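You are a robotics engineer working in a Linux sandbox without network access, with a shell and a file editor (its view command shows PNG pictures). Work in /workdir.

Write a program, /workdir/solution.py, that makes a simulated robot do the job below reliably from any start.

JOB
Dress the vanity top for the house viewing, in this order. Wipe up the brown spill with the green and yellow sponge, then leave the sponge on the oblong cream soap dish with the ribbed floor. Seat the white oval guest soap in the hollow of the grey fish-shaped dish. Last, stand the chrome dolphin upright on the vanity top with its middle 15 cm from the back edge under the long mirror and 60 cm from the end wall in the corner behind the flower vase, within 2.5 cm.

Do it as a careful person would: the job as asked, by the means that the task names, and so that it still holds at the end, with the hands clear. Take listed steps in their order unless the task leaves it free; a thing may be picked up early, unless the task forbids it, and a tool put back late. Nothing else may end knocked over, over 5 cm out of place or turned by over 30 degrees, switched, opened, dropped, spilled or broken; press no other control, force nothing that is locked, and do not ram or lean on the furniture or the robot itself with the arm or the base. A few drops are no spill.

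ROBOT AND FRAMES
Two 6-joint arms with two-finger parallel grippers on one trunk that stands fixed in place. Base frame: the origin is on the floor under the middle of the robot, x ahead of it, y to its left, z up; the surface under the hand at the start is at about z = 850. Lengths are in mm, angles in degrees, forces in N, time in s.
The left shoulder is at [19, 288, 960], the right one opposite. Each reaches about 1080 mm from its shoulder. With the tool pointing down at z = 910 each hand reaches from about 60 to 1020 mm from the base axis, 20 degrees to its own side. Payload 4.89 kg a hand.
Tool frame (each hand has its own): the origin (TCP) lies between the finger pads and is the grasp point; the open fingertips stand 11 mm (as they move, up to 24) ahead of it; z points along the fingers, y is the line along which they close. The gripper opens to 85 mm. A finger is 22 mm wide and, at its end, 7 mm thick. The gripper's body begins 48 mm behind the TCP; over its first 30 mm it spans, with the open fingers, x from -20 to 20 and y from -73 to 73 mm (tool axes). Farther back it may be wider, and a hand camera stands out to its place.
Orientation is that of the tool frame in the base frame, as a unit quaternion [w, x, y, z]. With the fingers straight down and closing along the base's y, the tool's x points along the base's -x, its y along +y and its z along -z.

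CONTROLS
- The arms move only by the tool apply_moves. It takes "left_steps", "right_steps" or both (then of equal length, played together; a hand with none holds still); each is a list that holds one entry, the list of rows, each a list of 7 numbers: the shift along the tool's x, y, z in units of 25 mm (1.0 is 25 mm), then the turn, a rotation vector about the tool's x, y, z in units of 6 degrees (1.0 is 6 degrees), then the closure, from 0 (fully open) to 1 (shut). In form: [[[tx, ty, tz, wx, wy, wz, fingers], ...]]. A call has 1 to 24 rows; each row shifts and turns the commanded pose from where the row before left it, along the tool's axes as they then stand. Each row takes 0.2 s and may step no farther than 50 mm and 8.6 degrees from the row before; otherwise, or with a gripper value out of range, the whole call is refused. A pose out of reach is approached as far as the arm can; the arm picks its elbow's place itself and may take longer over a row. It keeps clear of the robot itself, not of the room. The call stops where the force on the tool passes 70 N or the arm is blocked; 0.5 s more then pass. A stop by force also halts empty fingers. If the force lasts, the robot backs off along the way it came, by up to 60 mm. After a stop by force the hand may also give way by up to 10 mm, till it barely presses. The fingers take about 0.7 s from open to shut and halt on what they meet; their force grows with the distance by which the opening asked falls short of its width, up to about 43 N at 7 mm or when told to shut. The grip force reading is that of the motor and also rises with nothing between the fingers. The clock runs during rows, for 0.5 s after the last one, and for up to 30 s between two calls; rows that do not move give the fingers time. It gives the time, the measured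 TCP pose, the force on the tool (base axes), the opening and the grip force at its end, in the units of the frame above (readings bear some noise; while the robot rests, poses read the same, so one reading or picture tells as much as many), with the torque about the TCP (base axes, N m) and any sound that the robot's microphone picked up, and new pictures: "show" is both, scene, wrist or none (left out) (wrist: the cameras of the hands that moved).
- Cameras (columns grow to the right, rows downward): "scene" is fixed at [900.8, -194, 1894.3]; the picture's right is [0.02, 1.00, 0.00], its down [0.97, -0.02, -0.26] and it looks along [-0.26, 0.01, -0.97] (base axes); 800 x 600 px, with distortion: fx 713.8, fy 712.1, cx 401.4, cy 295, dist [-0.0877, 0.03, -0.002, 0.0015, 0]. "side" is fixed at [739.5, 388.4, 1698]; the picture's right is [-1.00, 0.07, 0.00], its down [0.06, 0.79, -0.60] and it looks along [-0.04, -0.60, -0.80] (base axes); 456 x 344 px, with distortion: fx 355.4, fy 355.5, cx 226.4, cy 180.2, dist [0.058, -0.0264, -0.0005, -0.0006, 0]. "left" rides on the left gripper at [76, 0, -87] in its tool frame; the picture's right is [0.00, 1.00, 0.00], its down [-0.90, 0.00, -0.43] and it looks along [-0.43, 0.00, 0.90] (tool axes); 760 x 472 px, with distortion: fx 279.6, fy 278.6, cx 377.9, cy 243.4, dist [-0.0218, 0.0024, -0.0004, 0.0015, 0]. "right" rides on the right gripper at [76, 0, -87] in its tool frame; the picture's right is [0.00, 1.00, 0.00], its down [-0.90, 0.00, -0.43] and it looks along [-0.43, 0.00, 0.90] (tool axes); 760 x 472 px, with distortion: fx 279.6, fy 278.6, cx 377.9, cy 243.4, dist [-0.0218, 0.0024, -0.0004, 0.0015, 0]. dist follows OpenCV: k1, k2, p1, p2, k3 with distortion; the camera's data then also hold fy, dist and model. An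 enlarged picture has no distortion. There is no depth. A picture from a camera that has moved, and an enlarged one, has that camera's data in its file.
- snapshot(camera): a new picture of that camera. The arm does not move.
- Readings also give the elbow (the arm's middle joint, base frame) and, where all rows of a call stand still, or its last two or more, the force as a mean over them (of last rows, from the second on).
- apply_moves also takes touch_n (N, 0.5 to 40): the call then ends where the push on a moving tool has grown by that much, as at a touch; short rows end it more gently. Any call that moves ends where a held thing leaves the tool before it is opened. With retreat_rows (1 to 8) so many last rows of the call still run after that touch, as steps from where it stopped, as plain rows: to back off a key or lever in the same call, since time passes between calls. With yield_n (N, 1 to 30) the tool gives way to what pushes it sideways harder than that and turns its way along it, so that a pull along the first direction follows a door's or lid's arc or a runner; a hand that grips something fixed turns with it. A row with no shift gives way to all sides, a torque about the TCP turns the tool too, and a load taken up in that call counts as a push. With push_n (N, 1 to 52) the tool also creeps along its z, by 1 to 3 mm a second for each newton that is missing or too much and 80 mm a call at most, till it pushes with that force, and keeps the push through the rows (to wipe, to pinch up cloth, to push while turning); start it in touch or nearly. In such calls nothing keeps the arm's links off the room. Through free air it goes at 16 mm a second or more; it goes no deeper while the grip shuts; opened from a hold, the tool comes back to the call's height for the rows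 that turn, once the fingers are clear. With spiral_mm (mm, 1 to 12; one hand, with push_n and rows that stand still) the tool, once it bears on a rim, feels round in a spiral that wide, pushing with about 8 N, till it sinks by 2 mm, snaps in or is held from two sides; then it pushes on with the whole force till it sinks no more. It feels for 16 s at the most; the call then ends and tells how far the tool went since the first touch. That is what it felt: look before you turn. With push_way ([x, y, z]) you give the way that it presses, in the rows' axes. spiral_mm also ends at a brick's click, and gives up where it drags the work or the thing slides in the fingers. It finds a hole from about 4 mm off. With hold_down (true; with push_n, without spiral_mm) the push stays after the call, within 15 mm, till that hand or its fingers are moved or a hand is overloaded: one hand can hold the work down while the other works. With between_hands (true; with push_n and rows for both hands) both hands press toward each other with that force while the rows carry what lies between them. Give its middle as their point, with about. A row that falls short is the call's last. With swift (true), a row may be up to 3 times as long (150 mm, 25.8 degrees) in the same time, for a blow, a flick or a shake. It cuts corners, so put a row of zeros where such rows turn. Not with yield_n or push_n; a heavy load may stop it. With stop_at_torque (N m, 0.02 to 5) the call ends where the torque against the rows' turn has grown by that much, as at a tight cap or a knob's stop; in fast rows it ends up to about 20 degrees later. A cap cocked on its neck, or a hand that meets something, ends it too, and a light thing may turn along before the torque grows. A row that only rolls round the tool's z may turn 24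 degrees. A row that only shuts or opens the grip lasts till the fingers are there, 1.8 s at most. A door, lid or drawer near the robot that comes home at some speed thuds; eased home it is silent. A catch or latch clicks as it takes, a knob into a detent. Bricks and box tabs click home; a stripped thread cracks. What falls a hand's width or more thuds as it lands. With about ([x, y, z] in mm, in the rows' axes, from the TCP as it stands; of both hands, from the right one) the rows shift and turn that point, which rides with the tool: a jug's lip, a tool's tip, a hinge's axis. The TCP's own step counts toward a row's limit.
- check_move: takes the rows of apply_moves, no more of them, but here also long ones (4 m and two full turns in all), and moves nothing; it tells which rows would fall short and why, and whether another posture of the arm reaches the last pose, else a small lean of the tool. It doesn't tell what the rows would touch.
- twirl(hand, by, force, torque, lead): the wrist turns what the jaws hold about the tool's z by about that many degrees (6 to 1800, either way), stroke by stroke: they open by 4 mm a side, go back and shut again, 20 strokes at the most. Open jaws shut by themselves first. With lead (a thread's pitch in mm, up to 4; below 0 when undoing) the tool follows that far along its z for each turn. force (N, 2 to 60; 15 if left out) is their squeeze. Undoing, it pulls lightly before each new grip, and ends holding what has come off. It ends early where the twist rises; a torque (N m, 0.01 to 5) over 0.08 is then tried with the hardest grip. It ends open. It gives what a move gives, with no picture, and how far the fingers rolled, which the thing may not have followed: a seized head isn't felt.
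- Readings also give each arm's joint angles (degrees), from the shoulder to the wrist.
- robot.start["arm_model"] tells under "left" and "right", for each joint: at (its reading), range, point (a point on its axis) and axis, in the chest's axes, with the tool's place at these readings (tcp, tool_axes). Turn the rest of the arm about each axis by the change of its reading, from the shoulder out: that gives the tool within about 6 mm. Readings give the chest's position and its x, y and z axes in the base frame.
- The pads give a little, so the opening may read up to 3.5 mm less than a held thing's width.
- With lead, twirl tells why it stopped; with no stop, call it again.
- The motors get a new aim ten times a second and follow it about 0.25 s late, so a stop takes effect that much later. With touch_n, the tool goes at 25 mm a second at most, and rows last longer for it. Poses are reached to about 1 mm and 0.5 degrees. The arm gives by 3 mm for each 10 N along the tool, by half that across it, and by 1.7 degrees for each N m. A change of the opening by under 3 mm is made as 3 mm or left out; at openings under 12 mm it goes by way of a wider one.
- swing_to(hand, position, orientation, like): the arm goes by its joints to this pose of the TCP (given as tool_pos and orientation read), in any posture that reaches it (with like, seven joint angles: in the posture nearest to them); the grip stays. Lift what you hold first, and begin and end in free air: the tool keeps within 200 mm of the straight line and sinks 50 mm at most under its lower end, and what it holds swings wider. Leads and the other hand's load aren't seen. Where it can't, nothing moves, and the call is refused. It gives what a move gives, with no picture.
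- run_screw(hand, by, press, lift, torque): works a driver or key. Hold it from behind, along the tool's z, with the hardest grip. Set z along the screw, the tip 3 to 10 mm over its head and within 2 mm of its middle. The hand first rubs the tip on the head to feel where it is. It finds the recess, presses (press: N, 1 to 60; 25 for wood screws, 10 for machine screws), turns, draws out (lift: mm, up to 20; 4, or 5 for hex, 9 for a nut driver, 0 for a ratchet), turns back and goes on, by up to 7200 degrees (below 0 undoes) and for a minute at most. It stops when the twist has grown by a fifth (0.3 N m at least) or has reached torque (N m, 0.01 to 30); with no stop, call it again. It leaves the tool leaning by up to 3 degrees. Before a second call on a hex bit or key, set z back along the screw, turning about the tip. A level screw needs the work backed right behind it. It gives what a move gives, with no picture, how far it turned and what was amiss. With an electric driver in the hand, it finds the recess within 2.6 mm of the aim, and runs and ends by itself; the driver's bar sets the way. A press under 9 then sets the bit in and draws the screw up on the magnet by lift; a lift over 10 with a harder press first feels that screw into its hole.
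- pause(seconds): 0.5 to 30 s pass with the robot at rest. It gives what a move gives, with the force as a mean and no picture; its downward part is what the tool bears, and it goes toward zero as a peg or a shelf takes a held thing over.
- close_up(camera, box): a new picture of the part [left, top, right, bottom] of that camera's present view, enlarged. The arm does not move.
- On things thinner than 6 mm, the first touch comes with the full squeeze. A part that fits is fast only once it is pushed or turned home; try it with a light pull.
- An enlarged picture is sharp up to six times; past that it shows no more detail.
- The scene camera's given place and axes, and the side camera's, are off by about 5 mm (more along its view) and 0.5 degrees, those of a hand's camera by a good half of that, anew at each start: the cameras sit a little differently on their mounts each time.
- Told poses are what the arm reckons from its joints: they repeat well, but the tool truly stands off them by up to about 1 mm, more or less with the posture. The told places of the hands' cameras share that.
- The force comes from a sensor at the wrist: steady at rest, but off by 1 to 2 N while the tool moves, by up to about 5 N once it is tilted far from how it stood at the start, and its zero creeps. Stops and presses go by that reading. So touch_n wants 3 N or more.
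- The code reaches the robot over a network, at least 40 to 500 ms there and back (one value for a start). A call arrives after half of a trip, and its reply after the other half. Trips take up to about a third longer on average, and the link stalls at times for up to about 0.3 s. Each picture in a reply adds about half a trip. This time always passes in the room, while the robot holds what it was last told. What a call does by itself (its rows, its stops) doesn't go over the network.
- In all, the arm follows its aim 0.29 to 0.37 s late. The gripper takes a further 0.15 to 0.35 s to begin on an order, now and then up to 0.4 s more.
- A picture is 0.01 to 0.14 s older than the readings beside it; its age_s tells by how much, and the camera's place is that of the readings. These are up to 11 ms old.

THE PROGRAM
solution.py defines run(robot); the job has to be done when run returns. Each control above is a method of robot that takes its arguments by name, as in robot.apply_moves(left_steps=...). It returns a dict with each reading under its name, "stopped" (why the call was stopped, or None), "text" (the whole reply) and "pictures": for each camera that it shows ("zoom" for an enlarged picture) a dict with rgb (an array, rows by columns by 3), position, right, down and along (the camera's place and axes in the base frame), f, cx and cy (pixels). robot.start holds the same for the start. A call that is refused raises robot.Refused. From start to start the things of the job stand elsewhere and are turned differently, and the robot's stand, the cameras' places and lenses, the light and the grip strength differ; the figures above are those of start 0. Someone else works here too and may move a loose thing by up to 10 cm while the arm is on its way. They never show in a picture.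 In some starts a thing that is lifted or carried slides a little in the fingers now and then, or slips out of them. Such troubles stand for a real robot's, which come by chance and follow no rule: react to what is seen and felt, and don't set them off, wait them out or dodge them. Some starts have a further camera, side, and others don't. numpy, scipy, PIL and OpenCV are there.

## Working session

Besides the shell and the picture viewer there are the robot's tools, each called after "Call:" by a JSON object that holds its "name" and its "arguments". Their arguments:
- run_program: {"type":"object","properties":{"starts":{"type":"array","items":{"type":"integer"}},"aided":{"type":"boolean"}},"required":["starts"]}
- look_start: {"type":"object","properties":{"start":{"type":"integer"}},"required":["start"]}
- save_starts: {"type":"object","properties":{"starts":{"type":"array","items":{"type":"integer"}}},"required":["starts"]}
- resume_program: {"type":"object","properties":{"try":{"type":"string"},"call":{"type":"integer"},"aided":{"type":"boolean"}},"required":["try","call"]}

Start 0 reads:
clock: 0.0
left_tool_pos: [545.4, 128.4, 1120.5]
left_orientation: [0.0, 0.0, 1.0, -0.001]
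left_contact_force: [0.0, 0.0, 0.0]
left_ft_torque: [0.0, 0.0, 0.0]
left_finger_gap: 85.2
left_finger_force: 0.1
left_joint angles: [17.3, 7.9, 0.0, 84.8, 92.7, 89.9, 17.2]
left_elbow: [114.0, 396.0, 1381.0]
right_tool_pos: [541.0, -497.9, 1107.3]
right_orientation: [0.0, 0.0, 1.0, 0.0]
right_contact_force: [0.0, 0.0, 0.0]
right_ft_torque: [0.0, 0.0, 0.0]
right_finger_gap: 85.2
right_finger_force: 0.1
right_joint angles: [-25.2, -3.0, 0.0, 98.1, 95.2, 90.0, -25.1]
right_elbow: [43.1, -403.9, 1384.2]
chest position: [0.1, 0.2, 960.1]
chest axes: [[1.0, 0.0, 0.0], [0.0, 1.0, 0.0], [0.0, 0.0, 1.0]]
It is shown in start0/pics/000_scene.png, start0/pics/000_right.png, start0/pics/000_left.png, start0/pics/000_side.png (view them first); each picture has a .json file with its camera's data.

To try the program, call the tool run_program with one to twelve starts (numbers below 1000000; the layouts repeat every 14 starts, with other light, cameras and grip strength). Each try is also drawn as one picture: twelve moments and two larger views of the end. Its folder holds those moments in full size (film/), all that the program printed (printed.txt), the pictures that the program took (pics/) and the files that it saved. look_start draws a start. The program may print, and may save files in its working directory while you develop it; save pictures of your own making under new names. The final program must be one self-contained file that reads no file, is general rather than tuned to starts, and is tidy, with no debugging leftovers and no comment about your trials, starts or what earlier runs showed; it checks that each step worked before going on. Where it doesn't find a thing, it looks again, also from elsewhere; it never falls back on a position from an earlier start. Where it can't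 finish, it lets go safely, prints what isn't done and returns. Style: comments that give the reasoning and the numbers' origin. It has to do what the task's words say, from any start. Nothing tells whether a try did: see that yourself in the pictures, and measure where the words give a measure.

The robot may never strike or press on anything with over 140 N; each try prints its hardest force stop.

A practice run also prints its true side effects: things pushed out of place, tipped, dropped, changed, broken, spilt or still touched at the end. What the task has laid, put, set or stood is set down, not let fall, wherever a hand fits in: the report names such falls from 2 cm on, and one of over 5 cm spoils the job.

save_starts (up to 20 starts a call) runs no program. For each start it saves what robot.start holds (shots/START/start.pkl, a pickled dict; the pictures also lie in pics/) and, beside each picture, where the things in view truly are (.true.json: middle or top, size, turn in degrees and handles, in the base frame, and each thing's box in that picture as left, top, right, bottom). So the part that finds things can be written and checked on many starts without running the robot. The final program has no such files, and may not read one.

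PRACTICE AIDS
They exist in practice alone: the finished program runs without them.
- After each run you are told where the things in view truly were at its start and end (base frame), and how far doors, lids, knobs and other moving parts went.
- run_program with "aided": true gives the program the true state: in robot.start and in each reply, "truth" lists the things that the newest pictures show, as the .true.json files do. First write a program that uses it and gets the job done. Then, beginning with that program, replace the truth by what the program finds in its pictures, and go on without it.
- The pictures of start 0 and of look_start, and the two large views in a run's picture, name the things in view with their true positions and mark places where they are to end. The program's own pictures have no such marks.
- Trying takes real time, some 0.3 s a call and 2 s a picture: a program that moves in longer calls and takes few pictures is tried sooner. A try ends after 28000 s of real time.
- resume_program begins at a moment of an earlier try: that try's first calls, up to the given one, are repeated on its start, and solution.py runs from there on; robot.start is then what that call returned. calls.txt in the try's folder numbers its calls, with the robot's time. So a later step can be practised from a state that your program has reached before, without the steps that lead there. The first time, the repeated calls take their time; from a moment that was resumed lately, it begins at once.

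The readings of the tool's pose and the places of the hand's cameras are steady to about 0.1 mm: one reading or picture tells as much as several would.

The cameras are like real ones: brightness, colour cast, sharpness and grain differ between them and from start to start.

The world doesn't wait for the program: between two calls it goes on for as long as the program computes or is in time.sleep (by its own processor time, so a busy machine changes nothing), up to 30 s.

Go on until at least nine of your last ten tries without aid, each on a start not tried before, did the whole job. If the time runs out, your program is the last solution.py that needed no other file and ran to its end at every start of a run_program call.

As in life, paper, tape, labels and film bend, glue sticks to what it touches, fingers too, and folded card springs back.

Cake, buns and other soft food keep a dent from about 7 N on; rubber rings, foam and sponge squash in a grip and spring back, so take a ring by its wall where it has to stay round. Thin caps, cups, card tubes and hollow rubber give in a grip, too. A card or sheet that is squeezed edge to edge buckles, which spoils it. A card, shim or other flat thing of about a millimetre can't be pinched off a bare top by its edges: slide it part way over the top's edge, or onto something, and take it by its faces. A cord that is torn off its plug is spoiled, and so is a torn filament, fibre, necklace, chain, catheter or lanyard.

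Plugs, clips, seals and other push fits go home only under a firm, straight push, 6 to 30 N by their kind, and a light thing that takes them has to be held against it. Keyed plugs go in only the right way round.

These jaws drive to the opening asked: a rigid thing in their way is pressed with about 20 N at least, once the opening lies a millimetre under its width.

```bash
cd /workdir && ls -laR . | head -60 && cat start0/pics/*.json && nproc && free -g && python3 -c "import numpy, scipy, cv2, PIL; print(numpy.__version__, scipy.__version__, cv2.__version__, PIL.__version__)"; python3 --version; pip list 2>/dev/null
```

```text
.:
total 16
drwxr-xr-x  4 agent agent 4096 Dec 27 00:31 .
drwxr-xr-x 22 root  root  4096 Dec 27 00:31 ..
drwxr-xr-x  2 agent agent 4096 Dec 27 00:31 pics
drwxr-xr-x  3 agent agent 4096 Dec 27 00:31 start0

./pics:
total 8
drwxr-xr-x 2 agent agent 4096 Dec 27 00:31 .
drwxr-xr-x 4 agent agent 4096 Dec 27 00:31 ..

./start0:
total 12
drwxr-xr-x 3 agent agent 4096 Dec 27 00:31 .
drwxr-xr-x 4 agent agent 4096 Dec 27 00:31 ..
drwxr-xr-x 2 agent agent 4096 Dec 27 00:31 pics

./start0/pics:
total 1752
drwxr-xr-x 2 agent agent   4096 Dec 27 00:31 .
drwxr-xr-x 3 agent agent   4096 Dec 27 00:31 ..
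-rw-r--r-- 1 agent agent    272 Jan  1  1970 000_left.json
-rw-r--r-- 1 agent agent 516747 Jan  1  1970 000_left.png
-rw-r--r-- 1 agent agent    274 Jan  1  1970 000_right.json
-rw-r--r-- 1 agent agent 403234 Jan  1  1970 000_right.png
-rw-r--r-- 1 agent agent    272 Jan  1  1970 000_scene.json
-rw-r--r-- 1 agent agent 642148 Jan  1  1970 000_scene.png
-rw-r--r-- 1 agent agent    273 Jan  1  1970 000_side.json
-rw-r--r-- 1 agent agent 199825 Jan  1  1970 000_side.png
{"position": [468.2, 127.8, 1207.7], "right": [0.0023, 1.0, -0.0022], "down": [0.903, -0.0012, 0.4296], "along": [0.4296, -0.0029, -0.903], "f": 279.6, "cx": 377.9, "cy": 243.4, "fy": 278.6, "dist": [-0.0218, 0.0024, -0.0004, 0.0015, 0], "model": "radial", "age_s": 0.088}{"position": [463.7, -496.9, 1194.1], "right": [0.0019, 1.0, -0.001], "down": [0.9031, -0.0013, 0.4295], "along": [0.4295, -0.0017, -0.9031], "f": 279.6, "cx": 377.9, "cy": 243.4, "fy": 278.6, "dist": [-0.0218, 0.0024, -0.0004, 0.0015, 0], "model": "radial", "age_s": 0.082}{"position": [900.8, -194.0, 1894.3], "right": [0.0219, 0.9998, 0.0], "down": [0.9666, -0.0212, -0.2555], "along": [-0.2554, 0.0056, -0.9668], "f": 713.8, "cx": 401.4, "cy": 295.0, "fy": 712.1, "dist": [-0.0877, 0.03, -0.002, 0.0015, 0], "model": "radial", "age_s": 0.098}{"position": [739.5, 388.4, 1698.0], "right": [-0.9973, 0.0737, 0.0], "down": [0.0587, 0.7948, -0.604], "along": [-0.0445, -0.6023, -0.797], "f": 355.4, "cx": 226.4, "cy": 180.2, "fy": 355.5, "dist": [0.058, -0.0264, -0.0005, -0.0006, 0], "model": "radial", "age_s": 0.085}2
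               total        used        free      shared  buff/cache   available
Mem:               3           0           3           0           0           3
Swap:              0           0           0
2.3.5 1.16.1 4.12.0 12.3.0
Python 3.13.15
```

View /workdir/start0/pics/000_scene.png

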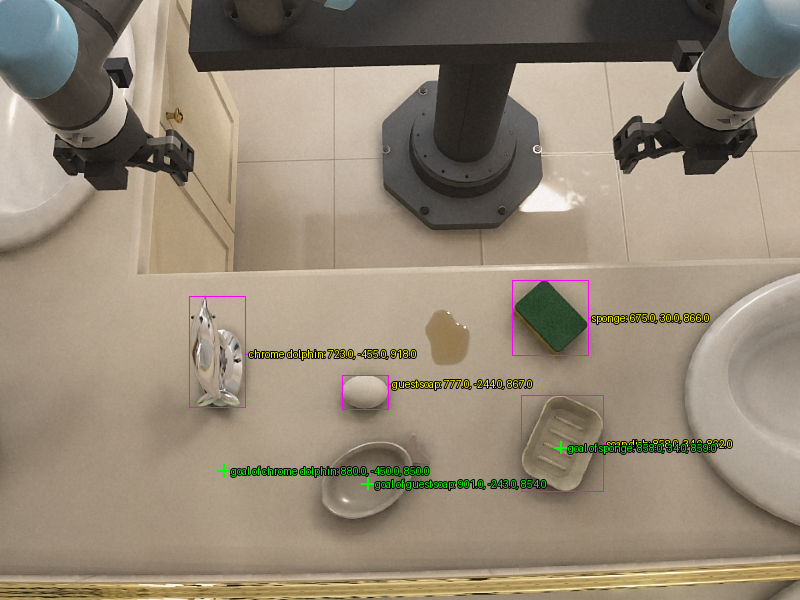

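View /workdir/start0/pics/000_right.png

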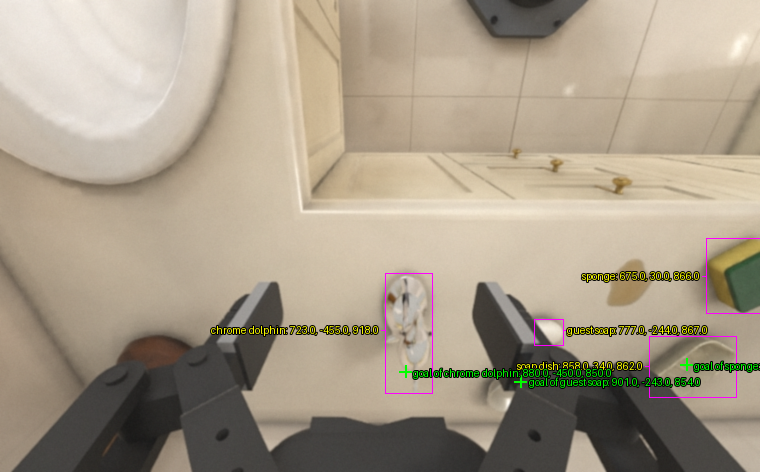

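View /workdir/start0/pics/000_left.png

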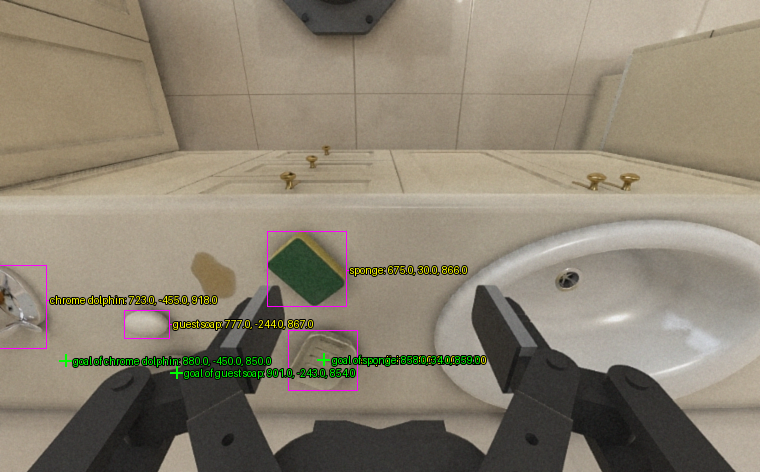

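View /workdir/start0/pics/000_side.png

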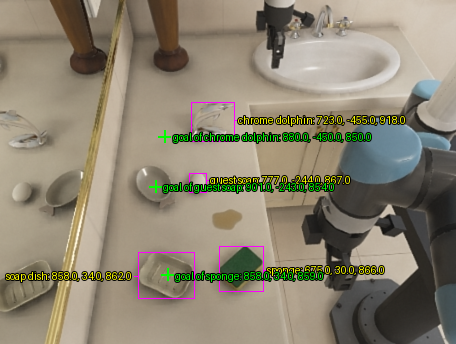

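Call:
{"name": "save_starts", "arguments": {"starts": [0,1,2,3,4,5,6,7,8,9,10,11,12,13,14,15,16,17,18,19]}}

```text
shots/0: start.pkl, pics/000_scene.true.json, pics/000_right.true.json, pics/000_left.true.json, pics/000_side.true.json
shots/1: start.pkl, pics/000_scene.true.json, pics/000_right.true.json, pics/000_left.true.json, pics/000_side.true.json
shots/2: start.pkl, pics/000_scene.true.json, pics/000_right.true.json, pics/000_left.true.json, pics/000_side.true.json
shots/3: start.pkl, pics/000_scene.true.json, pics/000_right.true.json, pics/000_left.true.json, pics/000_side.true.json
shots/4: start.pkl, pics/000_scene.true.json, pics/000_right.true.json, pics/000_left.true.json, pics/000_side.true.json
shots/5: start.pkl, pics/000_scene.true.json, pics/000_right.true.json, pics/000_left.true.json, pics/000_side.true.json
shots/6: start.pkl, pics/000_scene.true.json, pics/000_right.true.json, pics/000_left.true.json, pics/000_side.true.json
shots/7: start.pkl, pics/000_scene.true.json, pics/000_right.true.json, pics/000_left.true.json, pics/000_side.true.json
shots/8: start.pkl, pics/000_scene.true.json, pics/000_right.true.json, pics/000_left.true.json, pics/000_side.true.json
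shots/9: start.pkl, pics/000_scene.true.json, pics/000_right.true.json, pics/000_left.true.json, pics/000_side.true.json
shots/10: start.pkl, pics/000_scene.true.json, pics/000_right.true.json, pics/000_left.true.json, pics/000_side.true.json
shots/11: start.pkl, pics/000_scene.true.json, pics/000_right.true.json, pics/000_left.true.json, pics/000_side.true.json
shots/12: start.pkl, pics/000_scene.true.json, pics/000_right.true.json, pics/000_left.true.json, pics/000_side.true.json
shots/13: start.pkl, pics/000_scene.true.json, pics/000_right.true.json, pics/000_left.true.json, pics/000_side.true.json
shots/14: start.pkl, pics/000_scene.true.json, pics/000_right.true.json, pics/000_left.true.json, pics/000_side.true.json
shots/15: start.pkl, pics/000_scene.true.json, pics/000_right.true.json, pics/000_left.true.json, pics/000_side.true.json
shots/16: start.pkl, pics/000_scene.true.json, pics/000_right.true.json, pics/000_left.true.json, pics/000_side.true.json
shots/17: start.pkl, pics/000_scene.true.json, pics/000_right.true.json, pics/000_left.true.json, pics/000_side.true.json
shots/18: start.pkl, pics/000_scene.true.json, pics/000_right.true.json, pics/000_left.true.json, pics/000_side.true.json
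shots/19: start.pkl, pics/000_scene.true.json, pics/000_right.true.json, pics/000_left.true.json, pics/000_side.true.json
```

```bash
cd /workdir && ls -R shots/0 && for f in shots/0/pics/*.true.json; do echo $f; cat $f; echo; done; python3 -c "
import pickle, numpy as np
d=pickle.load(open('shots/0/start.pkl','rb'))
for k,v in d.items():
    if k=='pictures':
        for c,p in v.items():
            print(c,{a:(b.shape if a=='rgb' else b) for a,b in p.items()})
    else: print(k,repr(v))
"
```

```text
shots/0:
pics
start.pkl

shots/0/pics:
000_left.json
000_left.png
000_left.true.json
000_right.json
000_right.png
000_right.true.json
000_scene.json
000_scene.png
000_scene.true.json
000_side.json
000_side.png
000_side.true.json
shots/0/pics/000_left.true.json
{"time_s": 0.0, "things": [{"name": "sponge", "centre": [675.0, 30.0, 866.0], "corners": [[660.0, -22.0, 853.0], [729.0, 36.0, 853.0], [690.0, 82.0, 853.0], [621.0, 24.0, 867.0]], "top_z": 882.0, "box": [267, 231, 346, 306]}, {"name": "soap dish", "centre": [858.0, 34.0, 862.0], "size": [125.0, 90.0, 24.0], "yaw": -28.0, "tilt": 0, "foot_top_z": [850.0, 874.0], "box": [288, 330, 357, 390]}, {"name": "guest soap", "centre": [777.0, -244.0, 867.0], "size": [64.0, 46.0, 33.0], "yaw": 88.0, "tilt": 0, "foot_top_z": [850.0, 883.0], "box": [124, 310, 169, 338]}, {"name": "spa dish", "top": [901.0, -243.0, 854.0], "size": [71.0, 49.0], "yaw": 117.0}, {"name": "chrome dolphin", "centre": [723.0, -455.0, 918.0], "size": [139.0, 64.0, 136.0], "yaw": -180.0, "tilt": 0, "foot_top_z": [850.0, 986.0], "box": [-17, 265, 46, 348]}, {"name": "vanity top", "top": [780.0, -200.0, 850.0], "size": [340.0, 660.0], "yaw": -180.0}]}
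shots/0/pics/000_right.true.json
{"time_s": 0.0, "things": [{"name": "sponge", "centre": [675.0, 30.0, 866.0], "corners": [[660.0, -22.0, 853.0], [729.0, 36.0, 853.0], [690.0, 82.0, 853.0], [621.0, 24.0, 867.0]], "top_z": 882.0, "box": [706, 238, 778, 313]}, {"name": "soap dish", "centre": [858.0, 34.0, 862.0], "size": [125.0, 90.0, 24.0], "yaw": -28.0, "tilt": 0, "foot_top_z": [850.0, 874.0], "box": [649, 336, 736, 397]}, {"name": "guest soap", "centre": [777.0, -244.0, 867.0], "size": [64.0, 46.0, 33.0], "yaw": 88.0, "tilt": 0, "foot_top_z": [850.0, 883.0], "box": [534, 319, 563, 345]}, {"name": "spa dish", "top": [901.0, -243.0, 854.0], "size": [71.0, 49.0], "yaw": 117.0}, {"name": "chrome dolphin", "centre": [723.0, -455.0, 918.0], "size": [139.0, 64.0, 136.0], "yaw": -180.0, "tilt": 0, "foot_top_z": [850.0, 986.0], "box": [385, 273, 432, 393]}, {"name": "vanity top", "top": [780.0, -200.0, 850.0], "size": [340.0, 660.0], "yaw": -180.0}]}
shots/0/pics/000_scene.true.json
{"time_s": 0.0, "things": [{"name": "sponge", "centre": [675.0, 30.0, 866.0], "corners": [[660.0, -22.0, 853.0], [729.0, 36.0, 853.0], [690.0, 82.0, 853.0], [621.0, 24.0, 867.0]], "top_z": 882.0, "box": [512, 280, 588, 355]}, {"name": "soap dish", "centre": [858.0, 34.0, 862.0], "size": [125.0, 90.0, 24.0], "yaw": -28.0, "tilt": 0, "foot_top_z": [850.0, 874.0], "box": [521, 395, 603, 491]}, {"name": "guest soap", "centre": [777.0, -244.0, 867.0], "size": [64.0, 46.0, 33.0], "yaw": 88.0, "tilt": 0, "foot_top_z": [850.0, 883.0], "box": [342, 375, 388, 409]}, {"name": "spa dish", "top": [901.0, -243.0, 854.0], "size": [71.0, 49.0], "yaw": 117.0}, {"name": "chrome dolphin", "centre": [723.0, -455.0, 918.0], "size": [139.0, 64.0, 136.0], "yaw": -180.0, "tilt": 0, "foot_top_z": [850.0, 986.0], "box": [189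, 296, 245, 407]}, {"name": "vanity top", "top": [780.0, -200.0, 850.0], "size": [340.0, 660.0], "yaw": -180.0}]}
shots/0/pics/000_side.true.json
{"time_s": 0.0, "things": [{"name": "sponge", "centre": [675.0, 30.0, 866.0], "corners": [[660.0, -22.0, 853.0], [729.0, 36.0, 853.0], [690.0, 82.0, 853.0], [621.0, 24.0, 867.0]], "top_z": 882.0, "box": [219, 246, 263, 291]}, {"name": "soap dish", "centre": [858.0, 34.0, 862.0], "size": [125.0, 90.0, 24.0], "yaw": -28.0, "tilt": 0, "foot_top_z": [850.0, 874.0], "box": [138, 252, 194, 298]}, {"name": "guest soap", "centre": [777.0, -244.0, 867.0], "size": [64.0, 46.0, 33.0], "yaw": 88.0, "tilt": 0, "foot_top_z": [850.0, 883.0], "box": [189, 173, 206, 192]}, {"name": "spa dish", "top": [901.0, -243.0, 854.0], "size": [71.0, 49.0], "yaw": 117.0}, {"name": "chrome dolphin", "centre": [723.0, -455.0, 918.0], "size": [139.0, 64.0, 136.0], "yaw": -180.0, "tilt": 0, "foot_top_z": [850.0, 986.0], "box": [191, 102, 234, 141]}, {"name": "vanity top", "top": [780.0, -200.0, 850.0], "size": [340.0, 660.0], "yaw": -180.0}]}
stopped None
text 'clock: 0.0\nleft_tool_pos: [545.4, 128.4, 1120.5]\nleft_orientation: [0.0, 0.0, 1.0, -0.001]\nleft_contact_force: [0.0, 0.0, 0.0]\nleft_ft_torque: [0.0, 0.0, 0.0]\nleft_finger_gap: 85.2\nleft_finger_force: 0.1\nleft_joint angles: [17.3, 7.9, 0.0, 84.8, 92.7, 89.9, 17.2]\nleft_elbow: [114.0, 396.0, 1381.0]\nright_tool_pos: [541.0, -497.9, 1107.3]\nright_orientation: [0.0, 0.0, 1.0, 0.0]\nright_contact_force: [0.0, 0.0, 0.0]\nright_ft_torque: [0.0, 0.0, 0.0]\nright_finger_gap: 85.2\nright_finger_force: 0.1\nright_joint angles: [-25.2, -3.0, 0.0, 98.1, 95.2, 90.0, -25.1]\nright_elbow: [43.1, -403.9, 1384.2]\nchest position: [0.1, 0.2, 960.1]\nchest axes: [[1.0, 0.0, 0.0], [0.0, 1.0, 0.0], [0.0, 0.0, 1.0]]'
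clock 0.0
left_tool_pos [545.4, 128.4, 1120.5]
left_orientation [0.0, 0.0, 1.0, -0.001]
left_contact_force [0.0, 0.0, 0.0]
left_ft_torque [0.0, 0.0, 0.0]
left_finger_gap 85.2
left_finger_force 0.1
left_joint angles [17.3, 7.9, 0.0, 84.8, 92.7, 89.9, 17.2]
left_elbow [114.0, 396.0, 1381.0]
right_tool_pos [541.0, -497.9, 1107.3]
right_orientation [0.0, 0.0, 1.0, 0.0]
right_contact_force [0.0, 0.0, 0.0]
right_ft_torque [0.0, 0.0, 0.0]
right_finger_gap 85.2
right_finger_force 0.1
right_joint angles [-25.2, -3.0, 0.0, 98.1, 95.2, 90.0, -25.1]
right_elbow [43.1, -403.9, 1384.2]
chest position [0.1, 0.2, 960.1]
chest axes [[1.0, 0.0, 0.0], [0.0, 1.0, 0.0], [0.0, 0.0, 1.0]]
scene {'position': array([ 900.8, -194. , 1894.3]), 'right': array([0.0219, 0.9998, 0.    ]), 'down': array([ 0.9666, -0.0212, -0.2555]), 'along': array([-0.2554,  0.0056, -0.9668]), 'f': 713.8, 'cx': 401.4, 'cy': 295.0, 'fy': 712.1, 'dist': array([-0.0877,  0.03  , -0.002 ,  0.0015,  0.    ]), 'model': 'radial', 'age_s': 0.098, 'rgb': (600, 800, 3)}
right {'position': array([ 463.7, -496.9, 1194.1]), 'right': array([ 0.0019,  1.    , -0.001 ]), 'down': array([ 0.9031, -0.0013,  0.4295]), 'along': array([ 0.4295, -0.0017, -0.9031]), 'f': 279.6, 'cx': 377.9, 'cy': 243.4, 'fy': 278.6, 'dist': array([-0.0218,  0.0024, -0.0004,  0.0015,  0.    ]), 'model': 'radial', 'age_s': 0.082, 'rgb': (472, 760, 3)}
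left {'position': array([ 468.2,  127.8, 1207.7]), 'right': array([ 0.0023,  1.    , -0.0022]), 'down': array([ 0.903 , -0.0012,  0.4296]), 'along': array([ 0.4296, -0.0029, -0.903 ]), 'f': 279.6, 'cx': 377.9, 'cy': 243.4, 'fy': 278.6, 'dist': array([-0.0218,  0.0024, -0.0004,  0.0015,  0.    ]), 'model': 'radial', 'age_s': 0.088, 'rgb': (472, 760, 3)}
side {'position': array([ 739.5,  388.4, 1698. ]), 'right': array([-0.9973,  0.0737,  0.    ]), 'down': array([ 0.0587,  0.7948, -0.604 ]), 'along': array([-0.0445, -0.6023, -0.797 ]), 'f': 355.4, 'cx': 226.4, 'cy': 180.2, 'fy': 355.5, 'dist': array([ 0.058 , -0.0264, -0.0005, -0.0006,  0.    ]), 'model': 'radial', 'age_s': 0.085, 'rgb': (344, 456, 3)}
arm_model {'left': {'at': [17.27, 7.92, 0.0, 84.78, 92.71, 89.95, 17.24], 'range': [[-170.0, 170.0], [-95.0, 112.0], [0.0, 0.0], [2.0, 164.0], [-66.0, 273.0], [-170.0, 170.0], [-175.0, 175.0]], 'point': [[60.0, 420.0, 0.0], [19.0, 288.2, 0.0], [19.0, 288.2, 0.0], [113.8, 395.9, 420.9], [487.8, 279.7, 402.5], [450.1, 158.4, 402.5], [545.6, 128.7, 302.5]], 'axis': [[0.0, 0.0, -1.0], [0.2968, 0.9549, 0.0], [0.0, 0.0, 0.0], [0.2968, 0.9549, 0.0], [-0.2968, -0.9549, 0.0], [0.9549, -0.2968, 0.0003], [0.0, 0.001, 1.0]], 'slides': [False, False, False, False, False, False, False], 'tcp': [545.6, 128.5, 160.5], 'tool_axes': [[-1.0, 0.0005, 0.0], [0.0005, 1.0, -0.001], [0.0, -0.001, -1.0]]}, 'right': {'at': [-25.15, -2.97, 0.0, 98.11, 95.15, 90.0, -25.13], 'range': [[-170.0, 170.0], [-95.0, 112.0], [0.0, 0.0], [2.0, 164.0], [-66.0, 273.0], [-170.0, 170.0], [-175.0, 175.0]], 'point': [[60.0, -420.0, 0.0], [118.7, -295.1, 0.0], [118.7, -295.1, 0.0], [43.0, -404.3, 424.4], [396.4, -570.2, 389.3], [450.4, -455.3, 389.3], [540.9, -497.8, 289.3]], 'axis': [[0.0, 0.0, 1.0], [0.425, 0.9052, 0.0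], [0.0, 0.0, 0.0], [0.425, 0.9052, 0.0], [-0.425, -0.9052, 0.0], [-0.9052, 0.425, -0.0002], [0.0002, -0.0001, -1.0]], 'slides': [False, False, False, False, False, False, False], 'tcp': [541.0, -497.8, 147.3], 'tool_axes': [[-1.0, 0.0003, -0.0002], [0.0003, 1.0, -0.0001], [0.0002, -0.0001, -1.0]]}}
```

```bash
cd /workdir && mkdir -p dev && cat > dev/montage.py <<'EOF'
import pickle, numpy as np, cv2, sys
def load(s): return pickle.load(open(f'/workdir/shots/{s}/start.pkl','rb'))
def montage(ims, cols, path, size=None):
    if size: ims=[cv2.resize(i,size,interpolation=cv2.INTER_AREA) for i in ims]
    h=max(i.shape[0] for i in ims); w=max(i.shape[1] for i in ims)
    rows=(len(ims)+cols-1)//cols
    M=np.zeros((rows*h,cols*w,3),np.uint8)
    for k,i in enumerate(ims):
        M[(k//cols)*h:(k//cols)*h+i.shape[0],(k%cols)*w:(k%cols)*w+i.shape[1]]=i
    cv2.imwrite(path,M[...,::-1])
if __name__=='__main__':
    for g in range(0,20,6):
        ims=[]
        for s in range(g,min(g+6,20)):
            im=np.ascontiguousarray(load(s)['pictures']['scene']['rgb']).copy()
            cv2.putText(im,str(s),(10,30),0,1,(255,0,0),2)
            ims.append(im)
        montage(ims,3,f'/workdir/dev/m{g}.png',(667,500))
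EOF
python3 dev/montage.py
```

```text
(no output)
```

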